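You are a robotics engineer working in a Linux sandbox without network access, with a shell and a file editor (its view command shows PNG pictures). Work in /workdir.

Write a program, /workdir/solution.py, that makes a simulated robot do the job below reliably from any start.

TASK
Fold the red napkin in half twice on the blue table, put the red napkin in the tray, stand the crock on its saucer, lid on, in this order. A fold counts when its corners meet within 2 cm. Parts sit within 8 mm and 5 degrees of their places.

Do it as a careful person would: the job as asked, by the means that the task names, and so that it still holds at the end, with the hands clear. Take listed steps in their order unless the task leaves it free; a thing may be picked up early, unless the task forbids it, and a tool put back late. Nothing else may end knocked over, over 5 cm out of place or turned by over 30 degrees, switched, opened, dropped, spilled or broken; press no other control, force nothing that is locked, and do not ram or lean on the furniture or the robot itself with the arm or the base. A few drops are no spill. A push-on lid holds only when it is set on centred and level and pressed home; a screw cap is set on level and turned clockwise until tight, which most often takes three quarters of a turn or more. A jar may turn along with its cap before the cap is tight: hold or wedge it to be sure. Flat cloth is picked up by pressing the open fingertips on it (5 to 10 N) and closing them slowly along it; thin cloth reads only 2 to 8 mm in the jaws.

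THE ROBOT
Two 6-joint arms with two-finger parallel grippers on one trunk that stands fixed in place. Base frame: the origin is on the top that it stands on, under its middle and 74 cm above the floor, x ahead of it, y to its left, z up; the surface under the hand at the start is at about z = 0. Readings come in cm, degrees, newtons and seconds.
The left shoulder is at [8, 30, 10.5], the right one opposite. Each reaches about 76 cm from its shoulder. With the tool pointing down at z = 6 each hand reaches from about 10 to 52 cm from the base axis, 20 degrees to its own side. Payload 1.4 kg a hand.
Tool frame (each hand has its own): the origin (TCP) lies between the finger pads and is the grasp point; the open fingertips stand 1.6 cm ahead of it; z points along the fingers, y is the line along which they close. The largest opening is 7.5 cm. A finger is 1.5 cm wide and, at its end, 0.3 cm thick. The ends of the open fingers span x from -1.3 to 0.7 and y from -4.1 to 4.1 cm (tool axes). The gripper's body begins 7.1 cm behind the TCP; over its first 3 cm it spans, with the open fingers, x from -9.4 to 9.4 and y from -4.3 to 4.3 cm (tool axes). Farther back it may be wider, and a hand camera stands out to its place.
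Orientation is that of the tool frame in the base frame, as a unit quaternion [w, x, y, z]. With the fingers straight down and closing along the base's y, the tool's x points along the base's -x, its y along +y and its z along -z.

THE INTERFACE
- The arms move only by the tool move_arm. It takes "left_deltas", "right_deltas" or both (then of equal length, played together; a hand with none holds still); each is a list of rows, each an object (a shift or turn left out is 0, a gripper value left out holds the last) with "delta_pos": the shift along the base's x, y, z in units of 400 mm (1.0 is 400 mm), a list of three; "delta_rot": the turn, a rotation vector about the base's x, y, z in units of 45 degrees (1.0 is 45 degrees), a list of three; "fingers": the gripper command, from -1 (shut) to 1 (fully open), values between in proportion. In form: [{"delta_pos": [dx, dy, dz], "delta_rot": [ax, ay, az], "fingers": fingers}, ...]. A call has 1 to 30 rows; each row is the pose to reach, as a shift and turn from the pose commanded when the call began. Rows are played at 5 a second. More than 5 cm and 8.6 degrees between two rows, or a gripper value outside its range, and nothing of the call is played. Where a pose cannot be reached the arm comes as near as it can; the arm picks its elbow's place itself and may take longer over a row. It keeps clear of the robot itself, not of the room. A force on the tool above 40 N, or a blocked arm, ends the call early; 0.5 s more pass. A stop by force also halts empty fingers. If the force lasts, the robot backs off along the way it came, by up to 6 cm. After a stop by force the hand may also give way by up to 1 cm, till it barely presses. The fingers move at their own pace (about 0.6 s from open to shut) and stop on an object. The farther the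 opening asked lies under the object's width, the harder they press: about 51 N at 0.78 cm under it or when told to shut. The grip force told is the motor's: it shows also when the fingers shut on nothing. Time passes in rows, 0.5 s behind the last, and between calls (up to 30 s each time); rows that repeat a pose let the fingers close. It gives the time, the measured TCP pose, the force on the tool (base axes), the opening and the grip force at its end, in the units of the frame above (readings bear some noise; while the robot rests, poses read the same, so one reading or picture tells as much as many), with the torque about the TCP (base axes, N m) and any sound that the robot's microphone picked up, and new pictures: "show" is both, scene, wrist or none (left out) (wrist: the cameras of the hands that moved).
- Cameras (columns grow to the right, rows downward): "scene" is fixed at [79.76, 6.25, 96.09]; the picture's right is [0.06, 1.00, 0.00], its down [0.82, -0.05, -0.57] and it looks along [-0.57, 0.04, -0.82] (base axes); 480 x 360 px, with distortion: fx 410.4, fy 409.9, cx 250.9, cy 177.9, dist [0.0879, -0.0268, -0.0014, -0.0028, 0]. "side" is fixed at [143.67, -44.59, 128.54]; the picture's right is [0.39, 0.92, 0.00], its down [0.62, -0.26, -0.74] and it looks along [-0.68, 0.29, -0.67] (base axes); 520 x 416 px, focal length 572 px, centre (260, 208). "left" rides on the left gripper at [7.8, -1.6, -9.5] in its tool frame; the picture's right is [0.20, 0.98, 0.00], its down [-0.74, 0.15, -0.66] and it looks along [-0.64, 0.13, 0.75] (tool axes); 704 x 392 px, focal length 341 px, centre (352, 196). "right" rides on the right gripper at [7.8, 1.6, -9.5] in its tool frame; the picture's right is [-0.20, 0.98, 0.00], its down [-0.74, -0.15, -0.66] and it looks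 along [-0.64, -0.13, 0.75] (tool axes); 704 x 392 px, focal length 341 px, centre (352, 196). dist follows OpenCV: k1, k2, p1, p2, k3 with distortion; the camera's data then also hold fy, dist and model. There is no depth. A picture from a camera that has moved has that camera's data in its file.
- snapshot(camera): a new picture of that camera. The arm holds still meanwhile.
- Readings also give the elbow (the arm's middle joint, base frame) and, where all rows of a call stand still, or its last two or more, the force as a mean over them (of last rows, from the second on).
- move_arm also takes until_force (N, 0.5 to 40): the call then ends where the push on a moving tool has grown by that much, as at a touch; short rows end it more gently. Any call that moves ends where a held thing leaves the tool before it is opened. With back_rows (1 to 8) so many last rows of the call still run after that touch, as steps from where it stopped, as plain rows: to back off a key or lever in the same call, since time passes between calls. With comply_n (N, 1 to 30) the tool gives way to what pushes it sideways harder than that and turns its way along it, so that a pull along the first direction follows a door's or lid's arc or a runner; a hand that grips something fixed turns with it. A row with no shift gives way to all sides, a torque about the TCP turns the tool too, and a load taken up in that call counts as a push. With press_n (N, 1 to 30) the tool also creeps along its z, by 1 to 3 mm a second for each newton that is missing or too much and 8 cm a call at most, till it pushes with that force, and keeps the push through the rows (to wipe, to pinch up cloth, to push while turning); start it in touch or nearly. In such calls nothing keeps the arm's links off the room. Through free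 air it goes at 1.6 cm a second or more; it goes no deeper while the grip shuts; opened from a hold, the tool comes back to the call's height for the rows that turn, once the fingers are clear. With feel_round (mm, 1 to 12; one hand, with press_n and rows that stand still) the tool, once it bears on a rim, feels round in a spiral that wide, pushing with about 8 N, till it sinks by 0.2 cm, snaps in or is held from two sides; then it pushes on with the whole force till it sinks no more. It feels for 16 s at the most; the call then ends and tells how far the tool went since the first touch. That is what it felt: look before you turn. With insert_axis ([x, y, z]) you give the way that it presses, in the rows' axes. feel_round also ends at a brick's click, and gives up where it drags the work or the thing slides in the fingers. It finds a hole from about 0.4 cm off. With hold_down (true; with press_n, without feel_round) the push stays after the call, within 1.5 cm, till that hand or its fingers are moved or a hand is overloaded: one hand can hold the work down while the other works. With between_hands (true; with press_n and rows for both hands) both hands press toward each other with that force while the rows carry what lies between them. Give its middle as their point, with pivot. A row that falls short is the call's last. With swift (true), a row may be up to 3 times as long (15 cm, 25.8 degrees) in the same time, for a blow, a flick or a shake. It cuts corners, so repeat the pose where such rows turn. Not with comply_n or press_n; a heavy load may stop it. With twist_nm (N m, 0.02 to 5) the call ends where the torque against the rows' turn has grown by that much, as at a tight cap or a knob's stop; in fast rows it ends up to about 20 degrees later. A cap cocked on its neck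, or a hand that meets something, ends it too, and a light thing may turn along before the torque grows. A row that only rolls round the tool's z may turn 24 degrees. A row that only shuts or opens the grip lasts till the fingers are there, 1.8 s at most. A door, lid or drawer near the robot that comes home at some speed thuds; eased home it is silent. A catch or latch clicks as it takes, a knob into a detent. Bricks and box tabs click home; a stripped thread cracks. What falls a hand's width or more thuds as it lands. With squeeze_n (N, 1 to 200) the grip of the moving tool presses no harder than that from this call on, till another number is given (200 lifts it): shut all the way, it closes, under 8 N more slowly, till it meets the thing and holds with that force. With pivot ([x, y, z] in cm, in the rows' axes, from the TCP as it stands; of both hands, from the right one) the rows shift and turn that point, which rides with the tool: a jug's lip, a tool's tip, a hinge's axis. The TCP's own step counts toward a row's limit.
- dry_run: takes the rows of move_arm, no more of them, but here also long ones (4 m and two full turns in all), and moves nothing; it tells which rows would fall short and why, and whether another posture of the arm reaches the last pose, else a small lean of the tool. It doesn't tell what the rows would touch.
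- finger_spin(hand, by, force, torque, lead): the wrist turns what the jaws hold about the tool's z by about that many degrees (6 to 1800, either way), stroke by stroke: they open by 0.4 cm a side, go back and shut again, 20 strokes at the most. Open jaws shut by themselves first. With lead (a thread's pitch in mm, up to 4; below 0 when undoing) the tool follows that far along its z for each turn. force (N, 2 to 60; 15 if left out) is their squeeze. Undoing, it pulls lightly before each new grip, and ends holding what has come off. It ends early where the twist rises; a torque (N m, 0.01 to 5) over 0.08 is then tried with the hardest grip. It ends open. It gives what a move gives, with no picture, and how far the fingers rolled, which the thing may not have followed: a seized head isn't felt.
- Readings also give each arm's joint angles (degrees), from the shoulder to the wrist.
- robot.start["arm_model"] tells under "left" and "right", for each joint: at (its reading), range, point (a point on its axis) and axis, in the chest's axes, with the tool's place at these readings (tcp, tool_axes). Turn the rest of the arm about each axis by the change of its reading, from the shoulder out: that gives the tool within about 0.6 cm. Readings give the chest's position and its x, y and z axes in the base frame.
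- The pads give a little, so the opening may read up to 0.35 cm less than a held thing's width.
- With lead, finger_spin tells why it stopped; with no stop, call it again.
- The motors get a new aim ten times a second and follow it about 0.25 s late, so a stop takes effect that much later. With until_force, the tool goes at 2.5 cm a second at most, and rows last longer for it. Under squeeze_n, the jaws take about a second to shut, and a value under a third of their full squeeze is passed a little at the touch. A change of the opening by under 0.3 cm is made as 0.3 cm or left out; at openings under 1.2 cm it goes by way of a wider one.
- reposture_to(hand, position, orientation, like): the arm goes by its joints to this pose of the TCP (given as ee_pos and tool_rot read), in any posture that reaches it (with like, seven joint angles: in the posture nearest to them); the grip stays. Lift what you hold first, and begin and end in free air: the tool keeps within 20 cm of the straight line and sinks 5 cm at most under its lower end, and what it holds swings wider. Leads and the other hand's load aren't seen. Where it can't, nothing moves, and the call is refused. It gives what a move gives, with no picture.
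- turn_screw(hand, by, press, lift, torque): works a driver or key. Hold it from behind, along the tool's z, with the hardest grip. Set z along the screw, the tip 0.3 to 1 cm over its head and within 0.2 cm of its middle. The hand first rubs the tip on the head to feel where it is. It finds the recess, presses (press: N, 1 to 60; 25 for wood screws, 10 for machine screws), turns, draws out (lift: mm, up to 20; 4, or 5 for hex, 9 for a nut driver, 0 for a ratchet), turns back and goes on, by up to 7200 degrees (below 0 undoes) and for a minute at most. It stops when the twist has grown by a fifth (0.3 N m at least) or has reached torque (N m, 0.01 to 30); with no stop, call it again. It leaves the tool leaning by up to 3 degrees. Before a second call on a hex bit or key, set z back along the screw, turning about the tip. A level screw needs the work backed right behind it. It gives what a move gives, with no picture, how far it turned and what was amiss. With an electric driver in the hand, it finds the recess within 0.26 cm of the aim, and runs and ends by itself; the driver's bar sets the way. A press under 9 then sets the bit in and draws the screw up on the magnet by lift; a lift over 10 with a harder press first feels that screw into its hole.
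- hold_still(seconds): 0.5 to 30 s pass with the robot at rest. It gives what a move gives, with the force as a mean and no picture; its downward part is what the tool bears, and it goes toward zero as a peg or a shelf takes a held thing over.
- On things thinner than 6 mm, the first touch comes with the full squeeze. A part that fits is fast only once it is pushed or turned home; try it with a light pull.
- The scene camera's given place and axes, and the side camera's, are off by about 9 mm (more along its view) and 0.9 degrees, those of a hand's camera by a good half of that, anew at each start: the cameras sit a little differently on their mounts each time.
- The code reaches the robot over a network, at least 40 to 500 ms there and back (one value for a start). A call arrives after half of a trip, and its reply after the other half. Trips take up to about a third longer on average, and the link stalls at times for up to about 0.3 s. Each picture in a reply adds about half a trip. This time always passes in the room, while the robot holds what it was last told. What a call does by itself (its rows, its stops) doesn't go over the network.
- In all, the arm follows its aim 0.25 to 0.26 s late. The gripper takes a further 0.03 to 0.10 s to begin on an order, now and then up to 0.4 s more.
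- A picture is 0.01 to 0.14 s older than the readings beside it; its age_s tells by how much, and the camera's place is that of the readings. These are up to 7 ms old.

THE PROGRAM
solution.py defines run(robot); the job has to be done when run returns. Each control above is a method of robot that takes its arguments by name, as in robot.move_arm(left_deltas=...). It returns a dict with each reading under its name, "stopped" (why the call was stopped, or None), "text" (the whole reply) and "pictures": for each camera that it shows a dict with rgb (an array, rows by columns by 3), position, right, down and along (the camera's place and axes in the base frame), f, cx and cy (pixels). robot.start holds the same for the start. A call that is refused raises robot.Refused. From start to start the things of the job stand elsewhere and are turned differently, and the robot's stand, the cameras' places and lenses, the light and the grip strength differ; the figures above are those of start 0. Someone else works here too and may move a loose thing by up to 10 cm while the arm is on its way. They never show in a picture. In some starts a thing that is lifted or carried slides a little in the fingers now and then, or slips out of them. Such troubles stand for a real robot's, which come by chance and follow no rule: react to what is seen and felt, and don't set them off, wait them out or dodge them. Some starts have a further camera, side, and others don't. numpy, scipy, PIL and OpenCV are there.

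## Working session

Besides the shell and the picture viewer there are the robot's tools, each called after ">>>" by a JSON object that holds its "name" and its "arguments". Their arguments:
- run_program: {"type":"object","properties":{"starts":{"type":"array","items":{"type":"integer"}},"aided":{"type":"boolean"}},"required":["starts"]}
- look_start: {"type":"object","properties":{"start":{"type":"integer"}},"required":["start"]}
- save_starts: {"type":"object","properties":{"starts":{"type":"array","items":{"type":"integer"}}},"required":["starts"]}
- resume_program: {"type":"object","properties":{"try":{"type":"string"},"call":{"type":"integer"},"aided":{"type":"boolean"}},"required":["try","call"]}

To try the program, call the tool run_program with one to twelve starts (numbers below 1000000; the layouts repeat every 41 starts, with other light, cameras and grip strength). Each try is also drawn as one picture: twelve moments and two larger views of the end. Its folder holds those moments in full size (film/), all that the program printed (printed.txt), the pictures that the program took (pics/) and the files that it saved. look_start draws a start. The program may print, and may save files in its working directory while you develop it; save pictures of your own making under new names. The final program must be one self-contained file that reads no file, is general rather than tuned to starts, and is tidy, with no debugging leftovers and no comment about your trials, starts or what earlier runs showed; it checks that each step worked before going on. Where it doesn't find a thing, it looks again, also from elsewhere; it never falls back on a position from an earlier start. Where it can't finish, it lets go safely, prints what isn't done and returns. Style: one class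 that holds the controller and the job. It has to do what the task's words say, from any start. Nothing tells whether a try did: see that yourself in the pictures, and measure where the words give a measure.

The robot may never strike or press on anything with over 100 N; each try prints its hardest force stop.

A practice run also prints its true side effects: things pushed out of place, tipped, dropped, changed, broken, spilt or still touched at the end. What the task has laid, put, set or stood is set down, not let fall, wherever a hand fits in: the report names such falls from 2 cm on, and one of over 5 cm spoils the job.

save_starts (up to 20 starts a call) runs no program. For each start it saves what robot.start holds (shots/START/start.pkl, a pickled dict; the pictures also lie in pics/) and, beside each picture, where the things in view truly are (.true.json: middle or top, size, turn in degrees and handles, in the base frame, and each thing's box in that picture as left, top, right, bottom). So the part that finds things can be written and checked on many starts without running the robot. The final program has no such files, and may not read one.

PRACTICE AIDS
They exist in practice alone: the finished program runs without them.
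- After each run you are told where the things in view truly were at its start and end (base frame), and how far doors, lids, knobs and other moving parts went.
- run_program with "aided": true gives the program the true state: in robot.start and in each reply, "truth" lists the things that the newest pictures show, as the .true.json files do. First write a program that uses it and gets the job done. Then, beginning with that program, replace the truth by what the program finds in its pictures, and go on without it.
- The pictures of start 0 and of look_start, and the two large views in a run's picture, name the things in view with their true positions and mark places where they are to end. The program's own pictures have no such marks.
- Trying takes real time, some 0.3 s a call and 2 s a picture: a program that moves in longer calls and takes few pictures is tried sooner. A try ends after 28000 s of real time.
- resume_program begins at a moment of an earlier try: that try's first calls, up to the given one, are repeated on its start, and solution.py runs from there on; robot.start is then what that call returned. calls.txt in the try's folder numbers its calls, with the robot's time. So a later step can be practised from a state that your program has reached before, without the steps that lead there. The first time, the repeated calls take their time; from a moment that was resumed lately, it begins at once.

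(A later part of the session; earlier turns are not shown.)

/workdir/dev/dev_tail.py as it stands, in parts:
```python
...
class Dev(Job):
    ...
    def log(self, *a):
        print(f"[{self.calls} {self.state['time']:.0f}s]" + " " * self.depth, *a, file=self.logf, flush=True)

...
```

```bash
cd /workdir; python3 tmp/pin3.py 014 "int(r[2].split('ln')[1][:3])>12 or 'FAIL' in r[2]" | cut -c1-130; sed -n 1,200p runs/015_start429/log.txt | grep -v 'nap \|map area' | cut -c1-170 | tail -32
```

```text
 11:68  l A 423 r 63 out  86 ln 45 op4.0 tilt -0.2 -0.0 -0.9 z  0.7 F  5  4 in  2.4 -1.0 w 0.22 0.21 
 19:33  l A 266 r 30 out  -8 ln 35 op4.0 tilt -0.5  0.1 -0.7 z  0.6 F 12 12 in  3.3 -0.3 w 0.20 0.20 
 29:30  l A 186 r 14 out  88 ln 19 op4.0 tilt  0.2  0.4 -1.2 z  0.6 F 12 11 in  2.0 -0.3 w 0.06 0.06 FAIL
  3:221 l A 462 r 37 out  31 ln  0 op4.0 tilt  0.1  0.4  0.5 z  0.0 F  7  6 in  2.4 -1.0 w 0.00 0.00 FAIL
  0:214 l A 419 r 34 out  38 ln  1 op4.0 tilt  0.1  0.4  0.5 z  0.1 F 10 10 in  2.6 -1.1 w 0.00 0.00 FAIL
  5:150 l A 516 r 36 out  26 ln  1 op5.5 tilt  0.1  0.5  0.4 z  0.0 F  8  9 in  3.5 -0.9 w 0.19 0.00 FAIL
  3:165 l A 510 r 36 out  33 ln  1 op5.5 tilt  0.2  0.5  1.0 z  0.0 F  9  8 in  3.6 -1.0 w 0.00 0.00 FAIL
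 22:227 l A 560 r 39 out  28 ln  1 op4.0 tilt  0.2  0.6  0.6 z -0.0 F  8  6 in  2.6 -1.1 w 0.14 0.00 FAIL
  3:228 l A 462 r 36 out  33 ln  1 op5.5 tilt  0.2  0.6  0.3 z  0.1 F  7  7 in  3.6 -0.9 w 0.19 0.00 FAIL
  2:31  l A 178 r 30 out -42 ln  1 op4.0 tilt  0.5  0.6  0.6 z  0.4 F 12 11 in  2.6 -0.2 w 0.29 0.00 FAIL
  2:177 l A 400 r 32 out  33 ln  1 op4.0 tilt  0.5  0.7  0.6 z  0.1 F 11  8 in  2.5 -1.2 w 0.15 0.00 FAIL
 22:234 l A 560 r 39 out  29 ln  1 op5.5 tilt  0.5  0.7  0.5 z  0.0 F  7  5 in  3.9 -0.9 w 0.20 0.00 FAIL
  2:183 l A 400 r 32 out  34 ln  1 op5.5 tilt  0.4  0.7  0.4 z  0.1 F  8  9 in  3.8 -0.9 w 0.11 0.08 FAIL
  0:160 l A 506 r 40 out  30 ln  1 op4.0 tilt  0.2  0.8  0.8 z  0.1 F 10  9 in  2.4 -1.1 w 0.00 0.00 FAIL
  5:144 l A 516 r 37 out  25 ln  1 op4.0 tilt  0.4  0.8  0.8 z  0.0 F 10  7 in  2.2 -1.3 w 0.00 0.00 FAIL
  9:71  l A 350 r 53 out  21 ln 17 op4.0 tilt  0.2  0.9  1.3 z  0.4 F  8  4 in  2.2 -1.4 w 0.00 0.00 FAIL
 11:33  l A 208 r 31 out   8 ln  1 op4.0 tilt  0.1  0.9  1.7 z  0.1 F 10  9 in  0.1  2.8 w 0.18 0.10 FAIL
 11:211 l A 335 r 40 out  38 ln  5 op4.0 tilt  0.8  0.9  0.8 z  0.1 F 11  9 in  3.0 -1.1 w 0.18 0.00 FAIL
  0:166 l A 506 r 39 out  32 ln  1 op5.5 tilt  0.2  0.9  0.8 z  0.1 F  9  8 in  3.5 -1.0 w 0.00 0.00 FAIL
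  0:221 l A 419 r 33 out  40 ln  1 op5.5 tilt  0.1  1.0  0.5 z  0.2 F  8  7 in  3.9 -1.1 w 0.00 0.00 FAIL
  6:91  l A 575 r 32 out -11 ln  1 op4.0 tilt  0.2  1.0  0.8 z -0.2 F  9  9 in  2.5 -1.1 w 0.00 0.00 FAIL
  3:159 l A 510 r 37 out  32 ln  1 op4.0 tilt  0.4  1.0  1.0 z  0.1 F 10  7 in  2.3 -1.3 w 0.00 0.00 FAIL
 19:70  l A 481 r 27 out  30 ln  1 op5.5 tilt  0.3  1.0  0.9 z  0.0 F  8  3 in  3.4 -1.3 w 0.00 0.00 FAIL
 19:156 l A 556 r 38 out -42 ln 15 op4.0 tilt  0.0  1.1  1.0 z  0.5 F  8  7 in  3.1  0.1 w 0.30 0.20 
 11:194 l A 568 r 59 out  47 ln 43 op5.5 tilt  0.0  1.2  1.6 z  0.7 F  6  2 in  1.0 -1.7 w 0.18 0.18 
 19:93  l A 509 r 36 out -32 ln 14 op4.0 tilt  0.1  1.2  1.3 z  0.4 F  7  8 in  3.2 -0.6 w 0.16 0.16 
 19:63  l A 481 r 28 out  29 ln  2 op4.0 tilt  0.2  1.3  1.1 z  0.0 F  4  3 in  2.2 -1.2 w 0.00 0.00 FAIL
  6:98  l A 575 r 31 out -11 ln  1 op5.5 tilt  0.4  1.3  1.1 z -0.1 F  5  3 in  2.8 -1.5 w 0.12 0.00 FAIL
 19:126 l A 538 r 33 out  24 ln  2 op4.0 tilt  1.0  1.4  1.3 z -0.0 F  8  7 in  1.8 -1.8 w 0.00 0.00 FAIL
 19:133 l A 538 r 32 out  24 ln  2 op5.5 tilt  0.9  1.6  1.3 z  0.0 F  8  5 in  3.1 -1.5 w 0.00 0.00 FAIL
 11:187 l A 568 r 60 out  56 ln 44 op4.0 tilt  0.2  1.8  1.3 z  0.8 F  7  4 in -0.5 -2.1 w 0.00 0.00 FAIL
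  9:78  l A 350 r 52 out  21 ln 26 op5.5 tilt  0.3  1.8  1.3 z  0.5 F 11  6 in  3.4 -1.2 w 0.14 0.14 
  9:147 l A 371 r 50 out -33 ln 16 op4.0 tilt  1.1  1.8  2.3 z  0.9 F 12  7 in  1.1 -0.2 w 0.22 0.22 
 11:169 l A 409 r 49 out  26 ln 37 op4.0 tilt  0.3  1.9  1.9 z  0.5 F 11 10 in  2.1 -1.9 w 0.16 0.16 
 13:232 r A 374 r 60 out  70 ln 39 op4.0 tilt  0.3  2.0  2.4 z  1.0 F  4  2 in -0.8  1.8 w 0.27 0.27 
 13:287 l A 301 r 37 out  22 ln 43 op4.0 tilt  0.3  2.0  1.8 z  0.6 F 11 11 in  1.6 -1.7 w 0.19 0.19 
  1:70  l A 591 r 52 out -36 ln 22 op4.0 tilt -0.2  2.3  3.9 z  1.1 F  7  7 in -0.8  3.0 w 0.18 0.18 
 13:81  l A 546 r 58 out  50 ln 45 op4.0 tilt  0.7  2.8  2.4 z  0.8 F  8  6 in  1.7 -2.3 w 0.23 0.23 
 22:83  l A 469 r 59 out  45 ln 43 op4.0 tilt  0.5  3.0  2.7 z  0.6 F  8  6 in  2.3 -2.0 w 0.26 0.17 
  9:98  l A 584 r 59 out  50 ln 43 op4.0 tilt  0.5  3.1  3.2 z  0.8 F  3  3 in  0.3 -1.9 w 0.40 0.14 
  3:95  r A 848 r 45 out -80 ln  6 op4.0 tilt -0.0  0.1 -1.5 z  0.1 F 10  7 in  2.4 -1.0 w 0.14 0.00 FAIL
  3:102 r A 848 r 45 out -82 ln  6 op5.5 tilt  0.1  0.3 -0.0 z  0.2 F  9  7 in  3.4 -0.7 w 0.10 0.05 FAIL
 13:109 r A 759 r 56 out -72 ln 29 op4.0 tilt  0.1  0.4  0.1 z  0.6 F  9  5 in  1.7 -1.4 w 0.00 0.00 FAIL
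  6:152 r A 972 r 63 out  84 ln 45 op4.0 tilt -0.0  0.6  0.9 z  0.8 F  5  5 in -1.4  1.4 w 0.12 0.09 FAIL
 13:193 r A 875 r 55 out -74 ln 29 op4.0 tilt -0.1  0.6  0.5 z  0.6 F  5  2 in  1.5 -1.5 w 0.00 0.00 FAIL
  1:130 l A 847 r 57 out -85 ln 29 op4.0 tilt  0.1  0.6  1.4 z  0.9 F  7  6 in -1.3  1.9 w 0.16 0.14 
 29:175 r A 838 r 42 out -52 ln  1 op5.5 tilt  0.1  0.6  1.2 z  0.0 F  6  2 in  2.9 -0.8 w 0.00 0.00 FAIL
  9:212 l A 769 r 46 out  65 ln  6 op4.0 tilt  0.2  0.6 -0.7 z  0.0 F  7  9 in  2.1 -1.1 w 0.00 0.00 FAIL
  3:95  l A 848 r 40 out  53 ln  1 op4.0 tilt  0.1  0.7 -0.5 z -0.1 F  8  7 in  2.4 -1.2 w 0.10 0.10 FAIL
 11:119 r A 662 r 44 out -64 ln  2 op5.5 tilt  0.5  0.7  0.5 z  0.1 F  6  4 in  3.7 -1.0 w 0.00 0.00 FAIL
  2:116 l A 853 r 38 out  18 ln  1 op4.0 tilt  0.4  0.8  1.2 z -0.1 F  9  6 in  1.3 -0.9 w 0.00 0.00 FAIL
  9:240 r A 834 r 45 out -66 ln  2 op4.0 tilt  0.5  0.8  0.8 z  0.3 F  7  2 in  2.2 -1.2 w 0.00 0.00 FAIL
 22:62  l A 646 r 40 out  21 ln  1 op4.0 tilt  0.3  0.8  0.8 z -0.1 F  9  7 in  2.3 -1.2 w 0.12 0.09 FAIL
  2:122 l A 853 r 37 out  20 ln  1 op5.5 tilt  0.1  0.8  0.7 z -0.1 F  9  7 in  2.1 -1.0 w 0.06 0.04 FAIL
  6:176 l A 775 r 43 out  29 ln  1 op4.0 tilt  0.0  0.9  0.7 z -0.1 F  8  5 in  2.2 -1.1 w 0.00 0.00 FAIL
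  6:176 r A 775 r 63 out  83 ln 46 op4.0 tilt  0.0  0.9  1.4 z  0.8 F  6  2 in -1.1  1.9 w 0.20 0.20 
  2:116 r A 853 r 53 out -71 ln 22 op4.0 tilt  0.3  0.9  0.4 z  0.4 F  8  5 in  2.6 -1.2 w 0.21 0.21 
  3:61  l A 639 r 38 out  30 ln  1 op4.0 tilt  0.3  0.9  0.7 z -0.0 F  7  7 in  2.4 -1.2 w 0.00 0.00 FAIL
  1:88  r A 687 r 32 out   5 ln  1 op4.0 tilt  0.3  0.9  1.2 z  0.0 F  9  7 in  2.5 -1.2 w 0.16 0.00 FAIL
 13:200 r A 875 r 55 out -75 ln 29 op5.5 tilt  0.5  1.0  0.6 z  0.7 F  5  1 in  2.7 -1.4 w 0.11 0.00 FAIL
  6:121 l A 706 r 35 out  -1 ln  1 op4.0 tilt  0.3  1.0  0.9 z -0.2 F  8  7 in  2.8 -0.8 w 0.00 0.00 FAIL
  5:96  l A 739 r 43 out  23 ln  1 op5.5 tilt  0.3  1.0  0.9 z  0.1 F  6  3 in  3.8 -0.7 w 0.00 0.00 FAIL
  5:72  l A 684 r 40 out  18 ln  1 op5.5 tilt  0.4  1.0  0.7 z  0.1 F 10  6 in  3.6 -1.1 w 0.00 0.00 FAIL
  5:90  l A 739 r 44 out  22 ln  1 op4.0 tilt  0.2  1.0  0.9 z  0.0 F  9  5 in  2.3 -1.1 w 0.00 0.00 FAIL
 11:112 r A 662 r 44 out -62 ln  3 op4.0 tilt  0.6  1.1  1.1 z  0.1 F  4  4 in  2.3 -1.2 w 0.03 0.03 FAIL
  5:66  l A 684 r 41 out  17 ln  1 op4.0 tilt  0.0  1.1  1.0 z  0.0 F  6  6 in  2.3 -1.3 w 0.00 0.00 FAIL
 13:116 r A 759 r 55 out -73 ln 29 op5.5 tilt  0.2  1.1  1.0 z  0.7 F  6  1 in  3.2 -1.1 w 0.00 0.00 FAIL
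 13:60  l A 639 r 42 out  13 ln  1 op4.0 tilt  0.7  1.2  1.0 z  0.1 F 10  8 in  2.5 -1.1 w 0.11 0.08 FAIL
 11:93  l A 651 r 54 out  27 ln 16 op5.5 tilt  0.2  1.2  1.3 z  0.4 F  6  6 in  2.8 -1.2 w 0.00 0.00 FAIL
 29:169 r A 838 r 43 out -50 ln  2 op4.0 tilt  0.2  1.2  0.6 z  0.0 F  6  4 in  2.2 -1.3 w 0.00 0.00 FAIL
 11:86  l A 651 r 55 out  27 ln 23 op4.0 tilt  0.6  1.2  1.1 z  0.5 F  8  4 in  1.5 -1.7 w 0.00 0.00 FAIL
 13:269 l A 693 r 44 out  13 ln  1 op4.0 tilt  0.4  1.3  1.5 z  0.1 F  9  8 in  2.7 -1.3 w 0.11 0.11 FAIL
  6:267 l A 819 r 45 out  26 ln  2 op5.5 tilt  0.1  1.4  1.4 z -0.0 F  4  1 in  3.3 -1.0 w 0.00 0.00 FAIL
  6:261 r A 819 r 61 out  79 ln 41 op4.0 tilt  0.0  1.4  1.6 z  0.7 F  7  6 in -0.9  2.4 w 0.19 0.19 
  6:183 l A 775 r 43 out  29 ln  2 op5.5 tilt  0.2  1.7  1.7 z -0.0 F  4  1 in  3.3 -0.9 w 0.00 0.00 FAIL
  6:261 l A 819 r 45 out  24 ln  2 op4.0 tilt  0.4  1.8  1.8 z -0.1 F  5  4 in  2.0 -1.2 w 0.00 0.00 FAIL
  6:73  r A 659 r 58 out  47 ln 38 op4.0 tilt  0.0  2.8  3.4 z  0.7 F  8  6 in -0.3  2.1 w 0.20 0.20 
165 58
  File "solution.py", line 1138, in spread
    shape = self.map_napkin(HANDS, guess)
  File "solution.py", line 1643, in spy_map
    return mapper(*a, **kw)
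  File "solution.py", line 1507, in map_napkin
    shape = super().map_napkin(hands, guess, matters, **kw)
  File "solution.py", line 915, in map_napkin
    raise Unfinished("the napkin is not to be seen")
<run_path>.Unfinished: the napkin is not to be seen

[192 313s] > put_down
[194 317s] > spread
[203 329s]  X spread the napkin is not to be seen
[203 329s]  = j.spread()
  File "solution.py", line 1547, in call
    r = inner(self, *a, **kw)
  File "solution.py", line 1138, in spread
    shape = self.map_napkin(HANDS, guess)
  File "solution.py", line 1643, in spy_map
    return mapper(*a, **kw)
  File "solution.py", line 1507, in map_napkin
    shape = super().map_napkin(hands, guess, matters, **kw)
  File "solution.py", line 915, in map_napkin
    raise Unfinished("the napkin is not to be seen")
<run_path>.Unfinished: the napkin is not to be seen

[203 329s] > put_down
[205 334s] > spread
[214 346s]  X spread the napkin is not to be seen
[214 346s]  = j.spread()
  File "solution.py", line 1547, in call
    r = inner(self, *a, **kw)
```

```bash
cd /workdir; grep -v 'map area' runs/015_start429/log.txt | cut -c1-200 | sed -n 1,62p | sed 's/sides.*//'; echo; grep -n -B8 -A2 'moved' runs/015_start173/log.txt | grep -v 'map area' | cut -c1-180 | sed 's/sides.*//' | head -40; grep -m1 zone runs/015_start173/log.txt; grep -h moved runs/015*/log.txt runs/014*/log.txt | grep -c .
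```

```text
[21 28s] errors [ 0.03  0.28  0.18  3.17 -0.58  1.    0.81  0.18  0.03  0.04 -0.59 -0.03  0.1   0.15 -0.18] [ 0.26  0.19  0.11  4.92 -1.7  -1.18  0.24  0.08 -0.19  0.31 -0.46  0.03 -0.11 -0.18  0.01]
[21 28s] place err saucer [-0.07  0.44] lid [-0.15  0.42] crock [-0.17  0.25] tray [-0.01  0.18] yaw -0.27275698029758777
[21 28s] zone [31.5 16.5  0. ] 0.0 left ()
[23 36s] reposture right [ 30.47 -38.41  35.8 ] lag [ 0.05  0.01 -0.  ] F [1.0, 0.7, -0.6] w 7.5
[23 36s] > spread
[26 39s]     nap  [[25.2, 13.6, 0.9], [18.1, 19.8, 0.1], [6.8, 13.2, 0.1], [13.2, -1.8, 0.1]] 0.25 4.7 
[26 39s]  > draw_out shape264
[33 55s]   pinch left [15.5, 3.9] at [15.66  4.08  0.15] op 4.0 y [0.7, 0.7, 0.0] z [0.0, 0.0, -1.0] w 0.2 corner 3 at 6.0
[39 68s]      nap  [[33.0, 20.3, 1.9], [36.5, 13.4, 0.1], [23.1, 19.7, 0.1], [23.4, 31.7, 10.9]] 0.28 11.9 
[45 82s]   pinch right [37.2, 19.8] at [37.44 20.23  1.23] op 4.0 y [0.1, -1.0, -0.0] z [0.5, 0.0, -0.9] w 0.7 corner 0 at 3.5
[45 82s]  > open_out
[45 82s]   > lay_out 19.13
[47 88s]    X lay_out the napkin slipped out of the fingers
[47 88s]   X open_out the napkin slipped out of the fingers
[47 88s]  X spread the napkin slipped out of the fingers
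[47 88s] ~~^^^^^^^^
  File "solution.py", line 1070, in through
    self.carry({h: [stop[h] for stop in stops] for h in HANDS}, turns, **options)
    ~~~~~~~~~~^^^^^^^^^^^^^^^^^^^^^^^^^^^^^^^^^^^^^^^^^^^^^^^^^^^^^^^^^^^^^^^^^^^
  File "solution.py", line 1636, in spy_carry
    carry(ways, turns, step, rest)
    ~~~~~^^^^^^^^^^^^^^^^^^^^^^^^^
  File "solution.py", line 1012, in carry
    raise Unfinished("the napkin slipped out of the fingers")
<run_path>.Unfinished: the napkin slipped out of the fingers

[47 88s] > put_down
[49 89s]     ! move_arm ['stopped in row 6 (right hand): the force on the tool passed its limit at 42 N (the readings are from after the stop); the commanded pose is now the measured one']
[50 94s]  let_go {'left': '[34.9, 9.1, 17.3]'}
[50 94s]     nap held [[35.6, -9.7, 33.4], [32.1, -4.9, 7.8], [31.4, 8.2, 0.1], [31.5, 4.6, 21.3]] 0.12 34.7 
[53 99s] > spread
[54 99s]     ! move_arm ['left hand out of reach, approached as far as the arm can: row 10 (row 10: joint 6 at its end (1 is at the shoulder); short by 3.2 cm and 16.0 degrees)']
[60 107s]     nap  [[30.0, -2.3, 17.0], [39.0, -5.9, 2.3], [45.5, -8.4, 0.1], [37.6, -14.2, 0.5]] 0.24 17.7 
[60 107s]  > draw_out shape233
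[68 121s]   pinch left [37.0, 1.6] at [37.2   1.39  0.01] op 4.0 y [1.0, -0.2, 0.0] z [0.0, 0.0, -1.0] w 0.0 corner 3 at 38.7
[77 134s]   X draw_out the napkin is not to be seen
[77 134s]  X spread the napkin is not to be seen
[77 134s] hape, merit, BASE[hand])
  File "solution.py", line 1050, in take
    shape = self.map_napkin([hand], ring(tip, 8, 0.3), lambda xy: np.linalg.norm(xy - tip, axis=1) < 9)
  File "solution.py", line 1643, in spy_map
    return mapper(*a, **kw)
  File "solution.py", line 1507, in map_napkin
    shape = super().map_napkin(hands, guess, matters, **kw)
  File "solution.py", line 915, in map_napkin
    raise Unfinished("the napkin is not to be seen")
<run_path>.Unfinished: the napkin is not to be seen

[77 134s] > put_down
[80 140s] > spread
[85 147s]     nap  [[35.1, -1.3, 25.1], [39.2, -11.7, 0.7], [47.0, -22.5, 0.1], [38.3, -17.5, 1.5]] 0.23 25.1 
[85 147s]  > draw_out shape300
[92 160s]   pinch left [37.0, -0.1] at [36.87  0.58 -0.05] op 4.0 y [-0.2, 1.0, 0.0] z [0.0, 0.0, -1.0] w 0.0 corner 3 at 36.7
[101 172s]   X draw_out the napkin is not to be seen
[101 172s]  X spread the napkin is not to be seen
[101 172s] hape, merit, BASE[hand])
  File "solution.py", line 1050, in take
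    shape = self.map_napkin([hand], ring(tip, 8, 0.3), lambda xy: np.linalg.norm(xy - tip, axis=1) < 9)
  File "solution.py", line 1643, in spy_map
    return mapper(*a, **kw)
  File "solution.py", line 1507, in map_napkin
    shape = super().map_napkin(hands, guess, matters, **kw)

34-[112 176s]      nap held [[21.5, -17.4, 2.1], [24.2, 1.5, 0.1], [28.4, 14.2, 2.2], [39.3, 2.4, 0.3]] 0.35 5.6 
36-[118 182s]      nap  [[21.9, -18.2, 2.2], [24.5, 0.4, 0.1], [23.5, 20.2, 0.1], [39.4, 1.9, 0.3]] 0.36 5.4 
37-[118 182s]   let_go {'right': '[24.6, -15.5, 3.7]'}
38-[118 182s]      nap held [[21.9, -18.2, 2.2], [24.5, 0.4, 0.1], [23.5, 20.2, 0.1], [39.4, 1.9, 0.3]] 0.36 5.4 
40-[126 190s]     nap  [[21.7, -18.1, 0.1], [24.4, 0.5, 0.1], [23.5, 20.3, 0.6], [39.4, 1.9, 0.3]] 0.38 4.2 
41-[126 190s]  > draw_out shape395
42:[129 196s]      moved crock lid [12.5, -11.4, 2.0] [10.5, -6.6, 2.0] tilt 0
43-[134 209s]   pinch left [23.2, -12.2] at [ 23.18 -12.47   0.55] op 4.0 y [-0.1, 1.0, 0.0] z [0.0, 0.0, -1.0] w 0.16 corner 0 at 6.8
[21 25s] zone [37.5  0.   0. ] 0.0 left ()
447
```

```bash
cd /workdir; cat dev/p7_crock.py dev/p8_job.py; cat tmp/mock.py tmp/mockall.sh
```

```text
    # ------------------------------------------------------------ the crockery

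    def locate(self, name, hand):
        """Where a rigid thing stands now, measured from close by; it is looked for if it has left its place."""
        used, views = [], []
        for _ in range(5):
            place = self.places[name]
            used.append(self.lookout(hand, outline(name, place)[::4], 0.0, used))
            views += self.visit({hand: used[-1]}, 0.0)
            found = measure(views[-1:], name, place)
            if found is not None and np.linalg.norm(found[:2] - place[:2]) < 1.5:
                self.places[name] = found
                return found
            if found is None:
                views.append(self.look("scene"))
                found = spot(views, name, [(self.places[n], 15 if n == "tray" else 4) for n in STUFF if n != name])
            if found is not None:
                self.places[name] = found
        raise Unfinished(f"the {name} is not to be seen")

    def grasp(self, name, hand, side, lean, yaw, place):
        """The tool's pose on the crock's rim or the lid's knob, when its foot is at a place."""
        aside, height, depth = GRASPS[name][:3]
        R = tool(heading(place[:2] - BASE[hand]) + yaw, lean)
        return place + height * UP + side * aside * R[:, 1] - depth * R[:, 2], R

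    def way_over(self, name, hand, start, goal):
        """A way round the arm's base from above one place to above another, just high enough to pass the other things."""
        polar = [(np.linalg.norm(p[:2] - BASE[hand]), heading(p[:2] - BASE[hand])) for p in (start, goal)]
        count = 2 + int(np.linalg.norm(goal[:2] - start[:2]) / 2.5)
        way = np.array([vec(*BASE[hand], 0) + r * turn(UP, a)[:, 0] for r, a in np.linspace(*polar, count)])
        for other in STUFF:
            if other != name:
                top = self.places[other][2] + SIZES[other][1] if other in SIZES else TRAY[1]
                passing = distance_to(other, self.places[other], way[:, :2]) < SIZES[name][0] + 3.5
                way[:, 2] = np.maximum(way[:, 2], top * passing)
        return way + 1.8 * UP

    def plan_move(self, name, goal):
        """Hand, side of the rim, lean and first and last yaw with which a thing gets to a goal upright; or None."""
        start = self.places[name]
        others = [[*self.places[n][:2], self.places[n][2] + z, r] for n, z, r in (("crock", 2, 6.5), ("lid", 0, 4.5))
                  if np.linalg.norm(self.places[n][:2] - start[:2]) > 3]

        def fits(yaw, place):
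            balls = self.exactly(hand, *self.grasp(name, hand, side, lean, yaw, place), margin=2.5)
            return balls is not None and gap(balls, rested) > APART and (not others or gap(balls[6:-1], np.array(others)) > 0.3)
        for hand in sorted(HANDS, key=lambda h: max(np.linalg.norm(p[:2] - BASE[h]) for p in (start, goal))):
            rested, way = body(OTHER[hand], REST[OTHER[hand]]), self.way_over(name, hand, start, goal)
            for lean in (0, 5, 10, 15, 20, 25, 30, 35, 40, 45, -10, -20):
                options = []
                for side in (1, -1):
                    first, last = ([yaw for yaw in range(-100, 101, 20) if all(fits(yaw, p + z * UP) for z in (-1, 4))]
                                   for p in (start, goal))
                    options += [(abs(a - b) + abs(a) + abs(b), side, a, b) for a in first for b in last]
                for _, side, a, b in sorted(options)[:40]:
                    if all(map(fits, np.linspace(a, b, len(way)), way)):
                        return hand, side, lean, a, b
        return None

    def move(self, name, goal):
        """Take the crock or the lid and set its foot down at a goal; False if it was missed or lost."""
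        plan = self.plan_move(name, goal)
        if plan is None:
            raise Unfinished(f"the {name} cannot be reached")
        hand, side, lean, first, last = plan
        opening, thinnest = GRASPS[name][3:]
        pose = lambda place, yaw=first: self.grasp(name, hand, side, lean, yaw, place)
        held = lambda: self.holds(hand) and self.width(hand) > thinnest
        p, R = pose(self.places[name] + 8 * UP)
        self.swing({OTHER[hand]: REST[OTHER[hand]], hand: self.command(hand, p + self.leeway([(hand, p, R)]), R)},
                   {hand: opening}, rest=1)
        start = measure([self.look(hand)], name, self.places[name])
        if start is None or np.linalg.norm(start - self.places[name]) > 1.5:
            return False
        self.glide({hand: [pose(start + 3.5 * UP)]}, step=2.5)
        self.settle({hand: pose(start + 3.5 * UP)})
        if self.nudge({hand: -3.5 * UP}, step=1.0):
            self.settle({hand: pose(start)}, tries=2)
            self.hold({hand: 0}, 2)
        placed = False
        if held():
            way = self.way_over(name, hand, start, goal)
            self.glide({hand: [pose(way[0])]}, step=1.5)
            self.settle({hand: pose(way[0])}, within=0.4, tries=2)
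            sag = self.true(hand, self.aimed(hand))[0][2] - self.pose(hand)[0][2]
            poses = [pose(p + sag * UP, yaw) for p, yaw in zip(way, np.linspace(first, last, len(way)))]
            if held() and self.glide({hand: poses[1:]}, step=2.2) and held():
                self.set_down(name, hand, lambda place: pose(place, last), goal, way[-1][2])
                self.places[name], placed = np.array(goal), True
        self.hold({hand: opening})
        self.nudge({hand: 4 * UP})
        p, R = self.pose(hand)
        self.glide({hand: [(p + 5 * UP + self.leeway([(hand, p + 5 * UP, R)]), R)]})
        return placed

    def set_down(self, name, hand, pose, goal, height):
        """From above the goal: see how the thing sits in the fingers, centre it and lower it till it stands."""
        over = goal + 1.6 * UP
        self.nudge({hand: (over[2] - height) * UP}, step=1.0)
        self.settle({hand: pose(over)})
        seen = measure([self.look(hand)], name, over + self.pose(hand)[0] - pose(over)[0])
        if seen is not None and np.linalg.norm(seen - over) < 2.5:
            self.settle({hand: (self.pose(hand)[0] + (over - seen) * (1, 1, 0), pose(over)[1])}, within=0.1)
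        self.nudge({hand: -2.5 * UP}, step=0.4, rest=1)

    def nearer_hand(self, name):
        return min(HANDS, key=lambda h: np.linalg.norm(self.places[name][:2] - BASE[h]))

    def stack(self, name, base, rise):
        """Set one thing centred on another, its foot so much higher."""
        for _ in range(5):
            if np.linalg.norm((self.places[name] - self.places[base])[:2]) > 5:
                self.locate(base, self.nearer_hand(base))
                self.locate(name, self.nearer_hand(name))
            if self.move(name, self.places[base] + rise * UP):
                if np.linalg.norm((self.locate(name, self.nearer_hand(base)) - self.places[base])[:2]) < 0.45:
                    return
            else:
                self.locate(name, self.nearer_hand(name))
        raise Unfinished(f"the {name} is not centred on the {base}")

    def make_way(self, name):
        """Stand the crock or the lid clear of where the napkin is to be laid out."""
        xy, room = self.room([n for n in STUFF if n != name])
        beside = np.abs((xy - self.middle[:2]) @ self.axes[:2, :2]).max(2) - SIDE / 2
        room = np.minimum(np.minimum(room, beside - 3), np.linalg.norm(xy - self.places["napkin"][:2], axis=2) - 11)
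        cost = np.linalg.norm(xy - self.places[name][:2], axis=2) + 20 * np.maximum(SIZES[name][0] + 3 - room, 0)
        free = xy.reshape(-1, 2)[np.argsort(cost.ravel())[:3000:10]]
        for _ in range(4):
            self.locate(name, self.nearer_hand(name))
            goal = next((vec(*p, 0) for p in free if self.plan_move(name, vec(*p, 0))), None)
            if goal is None or self.move(name, goal):
                return

    # ------------------------------------------------------------ the job

    def prepare(self):
        self.survey()
        for name in self.plan_zone():
            self.make_way(name)

    def napkin(self, attempts=7):
        """Fold the napkin twice and put it in the tray; from the beginning again if a check fails."""
        for left in reversed(range(attempts)):
            try:
                return self.to_tray(self.fold_again(self.fold_once(self.spread())))
            except Unfinished:
                self.put_down()
                if not left:
                    raise

    def do(self):
        steps = [("finding the things", self.prepare),
                 ("folding the napkin and putting it in the tray", self.napkin),
                 ("standing the crock on its saucer", lambda: self.stack("crock", "saucer", WELL)),
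                 ("putting the lid on", lambda: self.stack("lid", "crock", SEAT))]
        try:
            while steps:
                steps[0][1]()
                steps.pop(0)
        except (Unfinished, self.robot.Refused) as trouble:
            print(f"Stopped: {trouble}. Not done: {'; '.join(name for name, _ in steps)}.")
            self.put_down()
        self.swing(REST)
"""Kinematic dry run of the whole job on the layouts' true places."""
exec(open('/workdir/tmp/rep.py').read())
import traceback, time
def fake_places(j,s):
    T=things(s)
    for n in RIMS: j.places[n]=vec(*T[NAMES[n]]['centre'][:2],0)
    j.places['tray']=vec(*T['tray']['centre'][:2],T['tray']['yaw'],-0.5)
    j.places['napkin']=vec(*T['red napkin']['centre'][:2],0)
    t=([v for k,v in T.items() if 'table' in k]+[dict(top=[T['tray']['centre'][0]-18.5,T['tray']['centre'][1]-35],yaw=90)])[0]; xy=plane(MAP_ORIGIN,MAP_STEP,MAP_SHAPE,0)[...,:2]
    c=t.get('centre') or t.get('top'); loc=np.abs((xy-c[:2])@turn(UP,t['yaw'])[:2,:2]); j.top=((loc[...,0]<69)&(loc[...,1]<36.5)).astype(np.uint8)
class MockRobot:
    class Refused(Exception): pass
    def __init__(s):
        st=pickle.load(open('/workdir/shots/0/start.pkl','rb')); s.start={k:v for k,v in st.items() if k!='pictures'}; s.st=dict(s.start); s.notes=[]; s.stage=''; s.t=0; s.thick=0.2
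    def reposture_to(s,**kw): return s.st
    def move_arm(s,swift=False,**kw):
        st=dict(s.st,stopped=None,text=''); n=0; tracks={}
        for h in HANDS:
            p0,R0=vec(*s.st[h+'_ee_pos']),from_quat(s.st[h+'_tool_rot']); rows=kw.get(h+'_deltas'); tracks[h]=[joints(h,p0,R0)]
            if not rows: continue
            pp,RR=p0,R0; n=len(rows); tracks[h]=[]
            for r in rows:
                p=p0+40*vec(*r['delta_pos']); R=Rotation.from_rotvec(45*vec(*r['delta_rot']),degrees=True).as_matrix()@R0
                k=3 if swift else 1
                if np.linalg.norm(p-pp)>5*k or np.linalg.norm(rotvec(R@RR.T))>8.6*k: s.notes.append((s.stage,'ROW',h,np.linalg.norm(p-pp).round(1),np.linalg.norm(rotvec(R@RR.T)).round(1)))
                assert -1<=r['fingers']<=1
                pp,RR=p,R; q=joints(h,p,R); tracks[h].append(q)
                if slack(q)<-1: s.notes.append((s.stage,'limit',h,np.round(q).tolist()))
                if gap(body(h,q)[7:],np.vstack([body(h,q)[:2],[*BASE[h],4,5]]))<-0.3 or gap(body(h,q)[2:],POLE)<3: s.notes.append((s.stage,'self',h))
            st[h+'_ee_pos']=p.tolist(); st[h+'_tool_rot']=to_quat(R); w=(r['fingers']+1)*3.75
            st[h+'_width']=w if w>0 else (s.st[h+'_width'] if s.st[h+'_width']<0.1 or s.st[h+'_width']==s.thick else (s.thick if p[2]<3 or s.thick>0.3 and p[2]<12 else 0))
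        g=min(gap(body('left',tracks['left'][min(i,len(tracks['left'])-1)]),body('right',tracks['right'][min(i,len(tracks['right'])-1)])) for i in range(n))
        if g<3: s.notes.append((s.stage,'gap',round(g,1)))
        if g<3 and os.environ.get('V'):
            for i in range(n):
                q=[tracks[h][min(i,len(tracks[h])-1)] for h in HANDS]; a,b=body('left',q[0]),body('right',q[1]); D=np.linalg.norm(a[:,None,:3]-b[None,:,:3],axis=2)-a[:,None,3]-b[None,:,3]
                if D.min()==g: print(s.stage,i,n,round(g,1),np.unravel_index(D.argmin(),D.shape),a[-1,:3].round(),b[-1,:3].round(),np.round(q[0]),np.round(q[1]))
        s.t+=0.2*n+0.9; s.st=st; return st
def poly(P):
    P=np.array(P)[:,:2]; pts=plane(P.mean(0)-40,CELL,(CELLS,CELLS),0)[...,:2]; m=np.zeros((CELLS,CELLS),np.uint8)
    cv2.fillPoly(m,[np.round((P-pts[0,0])/CELL).astype(np.int32)[:,::-1]],1); return shape_of(pts,m)
class Mock(Job):
    def look(s,name): return None
    def command(s,hand,p,R):
        try: return super().command(hand,p,R)
        except Unfinished:
            raise Unfinished(f"reach {hand} {p} r {np.linalg.norm(p[:2]-BASE[hand]):.0f} az {heading(p[:2]-BASE[hand]):.0f} y {R[:,1]} z {R[:,2]}")
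    def survey(s): s.swing(REST)
    def locate(s,name,hand):
        s.visit({hand:s.lookout(hand,outline(name,s.places[name])[::4],0.0)},0.0); return s.places[name]
    def rect(s,c,a,b,R=None):
        R=s.axes if R is None else R
        return [c+R@vec(u*a/2,v*b/2,0) for u,v in ((1,1),(-1,1),(-1,-1),(1,-1))]
    def map_napkin(s,hands,guess,matters=None,sharp=0):
        hand=min(hands,key=lambda h: np.linalg.norm(guess.mean(0)[:2]-BASE[h])); s.visit({hand:s.lookout(hand,guess,0.0)},0.0)
        F=s.far; k=s.script.pop(0)
        if k=='heap':
            if np.linalg.norm(s.places['napkin'][:2]-BASE[s.near])>57: s.script.insert(0,'heap'); P=ring(s.places['napkin'],8); s.places['napkin']=s.middle; return poly(P)
            return poly(ring(s.places['napkin'],8)*1+np.random.default_rng(0).normal(0,.3,(48,3)))
        if k=='drag': return poly([s.at(-4,-20,0,F),s.at(6,0,0,F),s.at(1,10,0,F),s.at(-8,0,0,F)])
        if k=='tri': return poly([s.at(-13,-18,0,F),s.at(8,0,0,F),s.at(-13,18,0,F)])
        if k=='near': return poly(s.rect(s.at(1,0,0,F),28,31))
        if k=='skew': return poly(s.rect(s.at(1,0,0,F),28,28))
        if k=='flat': return poly(s.rect(s.middle,31,31))
        if k=='half': return poly(s.rect(s.middle,15.4,31))
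        if k=='quarter': return poly(s.rect(guess.mean(0),15.4,15.4))
        if k=='tray': return poly(s.rect(vec(*s.places['tray'][:2],0),15.4,15.4,turn(UP,s.places['tray'][2])))
    def stretch(s,middle,turns,span):
        span=33 if s.script[0]=='tri' else 22
        s.carry({h:[middle+s.axes[:,1]*side*(span+2)/2] for h,side in zip(HANDS,(1,-1))},turns); return span
    def move(s,name,goal):
        s.robot.thick={'crock':0.45,'lid':2.2}[name]; s.robot.notes.append((name,s.plan_move(name,goal)))
        r=super().move(name,goal); s.robot.thick=0.2; return r
    def trail(s,ends,way):
        super().trail(ends,way)
    def let_go(s,hands,opening=4.0):
        if opening==3.0: s.robot.notes.append((s.robot.stage,'slant',[round(math.degrees(math.acos(min(1,-s.pose(h)[1][2,2])))) for h in hands]))
        super().let_go(hands,opening)
def staged(name):
    inner=getattr(Mock,name)
    def call(s,*a,**k):
        old,s.robot.stage=s.robot.stage,name
        r=inner(s,*a,**k); s.robot.stage=old; return r
    setattr(Mock,name,call)
for n in ('spread','open_out','draw_out','lay_out','fold_once','fold_again','to_tray','stack','make_way','map_napkin','locate','lift_heap','take'): staged(n)
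measure=lambda views,name,place: np.array(place)
if __name__=='__main__':
  for s in map(int,sys.argv[1:]):
    r=MockRobot(); j=Mock(r); t0=time.time()
    try: fake_places(j,s)
    except Exception as e: print(s,'no shot'); continue
    j.script=['heap','drag','tri','near','skew','near','flat','half','quarter','tray']; err=''; room=0
    try:
        j.prepare()
        sq=np.array([j.at(u,v,0,'left')[:2] for u in np.linspace(-15.6,15.6,17) for v in np.linspace(-15.6,15.6,17)]); room=j.clearance(sq).min()
        j.to_tray(j.fold_again(j.fold_once(j.spread()))); j.stack('crock','saucer',WELL); j.stack('lid','crock',SEAT); j.swing(REST)
    except Unfinished as e: err='UNFINISHED '+r.stage+' '+str(e)+' '+' < '.join(f.name for f in traceback.extract_tb(e.__traceback__)[::-1] if f.name!='call')
    notes=[]
    for n in r.notes:
        if n[:2] not in [m[:2] for m in notes]: notes.append(n)
    print(s,j.middle[:2],round(heading(j.axes[:,0])),j.near[0],f'room {room:.1f} t {r.t:.0f} cpu {time.time()-t0:.0f}',err,' '.join(' '.join(map(str,n)).replace("'",'')+';' for n in notes),flush=True)
cd /workdir; (python3 tmp/mock.py $(seq 0 2 38) > tmp/ma.txt 2>&1 & sleep 1; python3 tmp/mock.py $(seq 1 2 39) > tmp/mb.txt 2>&1; wait); sort -n tmp/ma.txt tmp/mb.txt | sed 's/fold_once slant \[[23][0-9], [23][0-9]\];//; s/fold_again slant \[[23][0-9]\];//; s/to_tray slant \[[23][0-9]\];//; s/  */ /g; s/, /,/g' | cut -c1-230
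```

```bash
cd /workdir; python3 - <<'E'
import glob,re
for d in sorted(glob.glob('runs/01[45]*')):
    L=open(d+'/log.txt').read().split('\n'); inmove=False; out=[]
    for l in L:
        if '> move' in l: inmove=True
        if '< move' in l or 'X move' in l: inmove=False
        if ' moved ' in l and not inmove: out.append(re.sub(' +',' ',l)[:90])
    if out: print(d[5:],len(out),out[:3])
E
sed -n 1,239p dev/p2_vision.py
```

```text
014_start19 1 ['[194 330s] moved tray [28.0, 45.0, 1.1] [28.1, 45.3, 1.1] tilt 0']
014_start22 1 ['[81 129s] moved saucer [41.3, -17.7, 0.8] [41.1, -18.0, 0.8] tilt 0']
014_start3 1 ['[110 218s] moved crock lid [20.0, -14.6, 2.0] [20.5, -15.1, 2.0] tilt 0']
015_start173 1 ['[129 196s] moved crock lid [12.5, -11.4, 2.0] [10.5, -6.6, 2.0] tilt 0']


# ---------------------------------------------------------------- cameras and colours

CAMERA_AT = {"left": vec(7.83, -1.6, -9.5), "right": vec(7.83, 1.6, -9.5)}
CAMERA_AXES = {"left": np.array([[0.203, 0.979, 0], [-0.739, 0.153, -0.656], [-0.642, 0.133, 0.755]]),
               "right": np.array([[-0.203, 0.979, 0], [-0.739, -0.153, -0.656], [-0.642, -0.133, 0.755]])}
HAND_LENS = {"f": 340.7, "fy": 340.7, "cx": 352.0, "cy": 196.0, "dist": None}
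FINGER = np.array([[0.6, 0, 1.7], [0.6, 0.4, 1.7], [-0.7, 0, 1.7], [0.6, 2.9, -5.9], [0.6, 0, -7.1],
                   [0.6, 2.9, -7.1], [-7, 0, -7.1], [-7, 2.9, -7.1]])


def project(view, points):
    """Pixels and depths of points."""
    d = (np.asarray(points, float) - view["at"]) @ view["axes"].T
    depth = d[..., 2]
    x, y = d[..., 0] / np.maximum(depth, 0.5), d[..., 1] / np.maximum(depth, 0.5)
    if view["dist"] is not None:
        k1, k2, p1, p2, k3 = view["dist"]
        r2 = np.minimum(x * x + y * y, 1.5)
        k = 1 + r2 * (k1 + r2 * (k2 + r2 * k3))
        x, y = x * k + 2 * p1 * x * y + p2 * (r2 + 2 * x * x), y * k + p1 * (r2 + 2 * y * y) + 2 * p2 * x * y
    return np.stack([view["cx"] + view["f"] * x, view["cy"] + view["fy"] * y], -1), depth


def sample(image, uv, fill=0):
    uv = np.clip(np.asarray(uv, np.float32) - 0.5, -9, 9999)
    if uv.ndim == 2:
        return sample(image, uv[None] + 0.5, fill)[0]
    return cv2.remap(image, uv[..., 0], uv[..., 1], cv2.INTER_LINEAR, borderValue=(fill,) * 4)


def plane(origin, step, shape, z):
    """Points of a level grid; rows run along x and columns along y."""
    i, j = np.indices(shape)
    return np.dstack([origin[0] + i * step, origin[1] + j * step, np.full(shape, float(z))])


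def unhidden(at, axes, width, margin):
    """Pixels of a hand camera (placed in the tool frame) that the fingers leave free."""
    free = np.ones((392, 704), np.uint8)
    for side in (-1, 1):
        uv = project(dict(HAND_LENS, at=at, axes=axes), (FINGER + [0, width / 2, 0]) * [1, side, 1])[0]
        cv2.fillConvexPoly(free, cv2.convexHull(uv.astype(np.int32)), 0)
    free[335:, 150:570] = 0
    return cv2.erode(free, np.ones((2 * margin + 1,) * 2, np.uint8))


def tints(rgb):
    """Log red/green, log blue/green and log brightness, each relative to the blue table."""
    im = cv2.GaussianBlur(rgb.astype(np.float32), (0, 0), 0.6) + 4
    log = np.log(im)
    t = np.dstack([log[..., 0] - log[..., 1], log[..., 2] - log[..., 1], log[..., 1]])
    coarse = t[::3, ::3]
    blue = (coarse[..., 1] - coarse[..., 0] > 0.08) & (coarse[..., 2] > 4.0)
    table = np.median(coarse[blue], axis=0) if blue.sum() > 200 else vec(-0.16, 0.07, 4.66)
    return t - table.astype(np.float32)


def step_up(x, lo, hi):
    return np.clip((x - lo) / (hi - lo), 0, 1)


def materials(t):
    """How much each pixel looks like each material."""
    a, b, light = t[..., 0], t[..., 1], t[..., 2]
    redness, warmth = a + 1.3 * b, a - b
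    lit = step_up(light, -1.5, -1.1)
    return {"table": step_up(-warmth, -0.22, -0.12) * step_up(light, -0.9, -0.6),
            "clay": step_up(a, 0.45, 0.58) * step_up(-b, 0.28, 0.38) * step_up(-redness, -0.45, -0.3) * lit,
            "rust": step_up(a, 0.32, 0.45) * step_up(-b, 0.15, 0.25) * step_up(-redness, -0.5, -0.35) * lit,
            "wood": step_up(-b, 0.3, 0.4) * step_up(a, 0.24, 0.3) * step_up(-a, -0.6, -0.5) * step_up(light, -0.8, -0.5),
            "cream": step_up(-b, 0.08, 0.15) * step_up(b, -0.42, -0.35) * step_up(-a, -0.36, -0.3) * step_up(light, -0.1, 0.15),
            "glaze": step_up(-b, 0.15, 0.22) * step_up(b, -0.48, -0.4) * step_up(-a, -0.42, -0.35) * lit,
            "red": step_up(redness, 0.25, 0.45) * step_up(a, 0.45, 0.6) * step_up(light + a, -1.1, -0.7)}


# ---------------------------------------------------------------- the tray and the crockery

SIZES = {"saucer": (7.0, 1.6), "lid": (5.4, 4.0), "crock": (5.3, 6.5)}  # radius and height
RIMS = {"saucer": (7.0, 1.5), "lid": (5.4, 1.2), "crock": (4.75, 6.5)}  # the same of the edge that is measured
# Of a grasp: how far aside and how high it lies, its depth past the TCP, the opening before and the least after it.
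GRASPS = {"crock": (5.0, 5.3, 0.3, 3.2, 0.1), "lid": (0.0, 3.4, 0.7, 5.0, 0.8)}
WELL, SEAT = 0.5, 5.7  # height of the crock's foot on the saucer, and of the lid's foot over the crock's
TRAY = (12.5, 2.0)  # mean half side and height of its rim
STUFF = {"saucer": "cream", "lid": "clay", "crock": "glaze", "tray": "wood"}  # what lies inside that edge
MAP_ORIGIN, MAP_STEP, MAP_SHAPE = (-12.0, -100.0), 0.5, (200, 400)


def ring(middle, radius, z=0.0):
    a = np.linspace(0, 2 * np.pi, 48, endpoint=False)
    return np.c_[middle[0] + radius * np.cos(a), middle[1] + radius * np.sin(a), np.full(48, z)]


def outline(name, place):
    """Points round a thing's rim; place is its foot's x, y and z or, of the tray, x, y, turn and excess length."""
    if name in RIMS:
        return ring(place, RIMS[name][0], place[2] + RIMS[name][1])
    s = np.linspace(-0.85, 0.85, 16)
    one = np.ones(16)
    rim = np.vstack([np.c_[one, s], np.c_[-s, one], np.c_[-one, -s], np.c_[s, -one]])
    rim = rim * (TRAY[0] + vec(1, -1) * place[3])
    return np.c_[rim, np.full(64, TRAY[1])] @ turn(UP, place[2]).T + vec(place[0], place[1], 0)


def overhead(view, kinds, z):
    """Material maps of a picture, drawn on the level at height z; zero where it shows nothing."""
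    points = plane(MAP_ORIGIN, MAP_STEP, MAP_SHAPE, z)
    uv, depth = project(view, points)
    steep = (view["at"][2] - z) / np.linalg.norm(points - view["at"], axis=2)
    seen = sample(view["free"].astype(np.float32), uv) * (depth > 3) * (steep > 0.35)
    return [(sample(view["is"][k], uv) * seen).astype(np.float32) for k in kinds]


def band(image, inner, outer):
    r = np.hypot(*(np.indices((41, 41)) - 20.0)) * MAP_STEP
    kernel = ((r >= inner) & (r <= outer)).astype(np.float32)
    return cv2.filter2D(image, -1, kernel / kernel.sum(), borderType=cv2.BORDER_CONSTANT)


def likeness(view, name):
    """Map of how well the picture shows the thing at each place, from 0 to 1."""
    if name == "crock":
        glaze, rust, table = overhead(view, ("glaze", "rust", "table"), 6.3)
        fit = np.clip(band(glaze - table - rust, 0, 4), 0, 1) * np.minimum(1, 3 * band(rust, 4.4, 6.2))
        return np.clip(fit, 0, 1) * np.clip(2.5 * band(table, 6.5, 8.5), 0, 1)
    if name == "napkin":
        red, table = overhead(view, ("red", "table"), 2)
        return np.clip(4 * band(red, 0, 6), 0, 1) * np.clip(1 - band(table, 0, 4), 0, 1)
    stuff, table = overhead(view, (STUFF[name], "table"), 1.5)
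    if name == "tray":
        return np.clip(band(stuff - 2 * table, 0, 10), 0, 1)
    r = RIMS[name][0]
    return np.clip(band(stuff - table, 0, r - 0.5), 0, 1) * np.clip(1.3 * band(table - stuff, r + 0.8, r + 2.5), 0, 1)


def spot(views, name, taken=()):
    """Where the pictures best agree on a thing, or None."""
    maps = [likeness(v, name) for v in views]
    xy = plane(MAP_ORIGIN, MAP_STEP, MAP_SHAPE, 0)[..., :2]
    total = cv2.GaussianBlur(sum(cv2.dilate(m, np.ones((7, 7))) ** 2 for m in maps), (0, 0), 3)
    for place, radius in taken:
        total[np.linalg.norm(xy - place[:2], axis=2) < radius] = 0
    peak = xy[np.unravel_index(total.argmax(), total.shape)]
    weight = sum(m ** 3 for m in maps) * (np.linalg.norm(xy - peak, axis=2) < (8 if name == "tray" else 4))
    if total.max() < 0.15 or weight.sum() <= 0:
        return None
    place = (xy * weight[..., None]).sum((0, 1)) / weight.sum()
    return tray_turn(views, place) if name == "tray" else vec(*place, 0)


def tray_turn(views, near):
    """The tray's middle and turn, from a rough middle."""
    evidence = sum(w - t for w, t in (overhead(v, ("wood", "table"), 1.5) for v in views))
    i, j = np.round((near - MAP_ORIGIN) / MAP_STEP).astype(int)
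    patch = np.tanh(np.pad(evidence, 50)[i:i + 101, j:j + 101])
    grid = (np.indices((69, 69)) - 34.0).transpose(1, 2, 0) * MAP_STEP
    best = (-np.inf,)
    for angle in range(-45, 45, 3):
        inside = np.abs(grid @ turn(UP, angle)[:2, :2]).max(2) < TRAY[0]
        fit = cv2.matchTemplate(patch, inside.astype(np.float32), cv2.TM_CCORR)
        shift = np.array(np.unravel_index(fit.argmax(), fit.shape)) - 16
        best = max(best, (fit.max(), *(MAP_ORIGIN + (np.array([i, j]) + shift) * MAP_STEP), angle))
    return vec(*best[1:], 0)


def rim_edges(view, name, place, reach):
    """Rim points that the picture shows: their indices, pixels and normals."""
    rim = outline(name, place)
    uv, depth = project(view, rim)
    along = project(view, rim + 0.01 * (np.roll(rim, -1, 0) - np.roll(rim, 1, 0)))[0] - uv
    if name == "tray":
        along = project(view, rim + 0.01 * np.repeat(rim[1::16] - rim[::16], 16, axis=0))[0] - uv
    normal = np.c_[-along[:, 1], along[:, 0]] / (np.linalg.norm(along, axis=1)[:, None] + 1e-9)
    offsets = np.arange(-reach - 4, reach + 4.1, 0.5)
    line = uv[:, None] + normal[:, None] * offsets[:, None]
    warm, free = sample(view["warm"], line), sample(view["free"], line)
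    stuff, table = sample(view["is"][STUFF[name]], line), sample(view["is"]["table"], line)
    inner = np.maximum(stuff[:, 2:-14], stuff[:, 5:-11])
    outer = np.maximum(table[:, 16:], warm[:, 16:] < -2)
    if name == "lid":
        outer = np.maximum(outer, sample(view["is"]["glaze"], line)[:, 16:])
    if name == "crock":
        warm, rust = -60 * sample(view["tints"][..., 0], line), sample(view["is"]["rust"], line)
        outer = np.maximum(rust[:, 10:-6], rust[:, 12:-4])
    drop = (warm[:, 6:-10] - warm[:, 10:-6]) * (inner > 0.4) * (outer > 0.4) * free[:, 16:] * free[:, :-16]
    rows = np.arange(len(rim))
    k = np.clip(drop.argmax(1), 1, drop.shape[1] - 2)
    a, m, b = drop[rows, k - 1], drop[rows, k], drop[rows, k + 1]
    found = uv + normal * (offsets[8 + k] + 0.5 * np.clip(0.5 * (a - b) / (a - 2 * m + b - 1e-6), -0.5, 0.5))[:, None]
    # On the near side the wall under the rim would be taken for it.
    outward = rim - vec(place[0], place[1], rim[0, 2])
    sight = view["at"] - rim
    facing = (outward * sight).sum(1) / np.linalg.norm(outward, axis=1) / sight[:, 2]
    limit = 0.3 if name == "tray" else 1.5
    good = (m > 7) & (depth > 4) & (facing < limit) & (sight[:, 2] > 0.4 * np.linalg.norm(sight, axis=1))
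    return rows[good], found[good], normal[good]


def measure(views, name, place):
    """A thing's place fitted to its rim in the pictures, from a rough one; None if it is not there."""
    place = np.array(place, float)
    free = 3 if name == "tray" else 2

    def misfit(x):
        rim = outline(name, np.r_[x, place[free:]])
        return np.concatenate([((project(v, rim[k])[0] - uv) * normal).sum(1) for v, k, uv, normal in seen])
    for reach in (22, 10, 5):
        seen = [(v, *rim_edges(v, name, place, reach)) for v in views]
        if sum(len(s[1]) for s in seen) < 12:
            return None
        fit = optimize.least_squares(misfit, place[:free], loss="cauchy", f_scale=reach / 4)
        place[:free] = fit.x
    snug = np.concatenate([s[1] for s in seen])[np.abs(fit.fun) < 2.5]
    return place if len(set(snug)) >= 14 else None


def fingertips(view):
    """Pixels of the two open fingertips in a hand picture, where they stand out."""
    grey = cv2.GaussianBlur(view["rgb"].max(2), (0, 0), 0.8).astype(np.float32)
    camera = dict(HAND_LENS, at=CAMERA_AT[view["name"]], axes=CAMERA_AXES[view["name"]])
    found = {}
    for side in (-1, 1):
        u, v = project(camera, tip_point(side, view["width"]))[0].astype(int)
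        patch = grey[v - 42:v + 75, u - 55:u + 55]
        dark = np.percentile(patch[-25:], 15)
        level = min(dark + 28, (dark + np.percentile(patch[:40], 30)) / 2)
        count, labels = cv2.connectedComponents((patch < level).astype(np.uint8))
        if not labels[-1].any() or level < dark + 14:
            continue
        rows, cols = np.nonzero(labels == np.bincount(labels[-1][labels[-1] > 0]).argmax())
        top = rows.min()
        if top > 2 and (rows == top + 6).sum() < 18 and 10 < (rows == top + 25).sum() < 42:
            found[side] = vec(cols[rows < top + 3].mean() + u - 54.5, top + v - 42)
    return found


def tip_point(side, width):
    return vec(0.5, side * (width / 2 + 0.22), 1.63)
```

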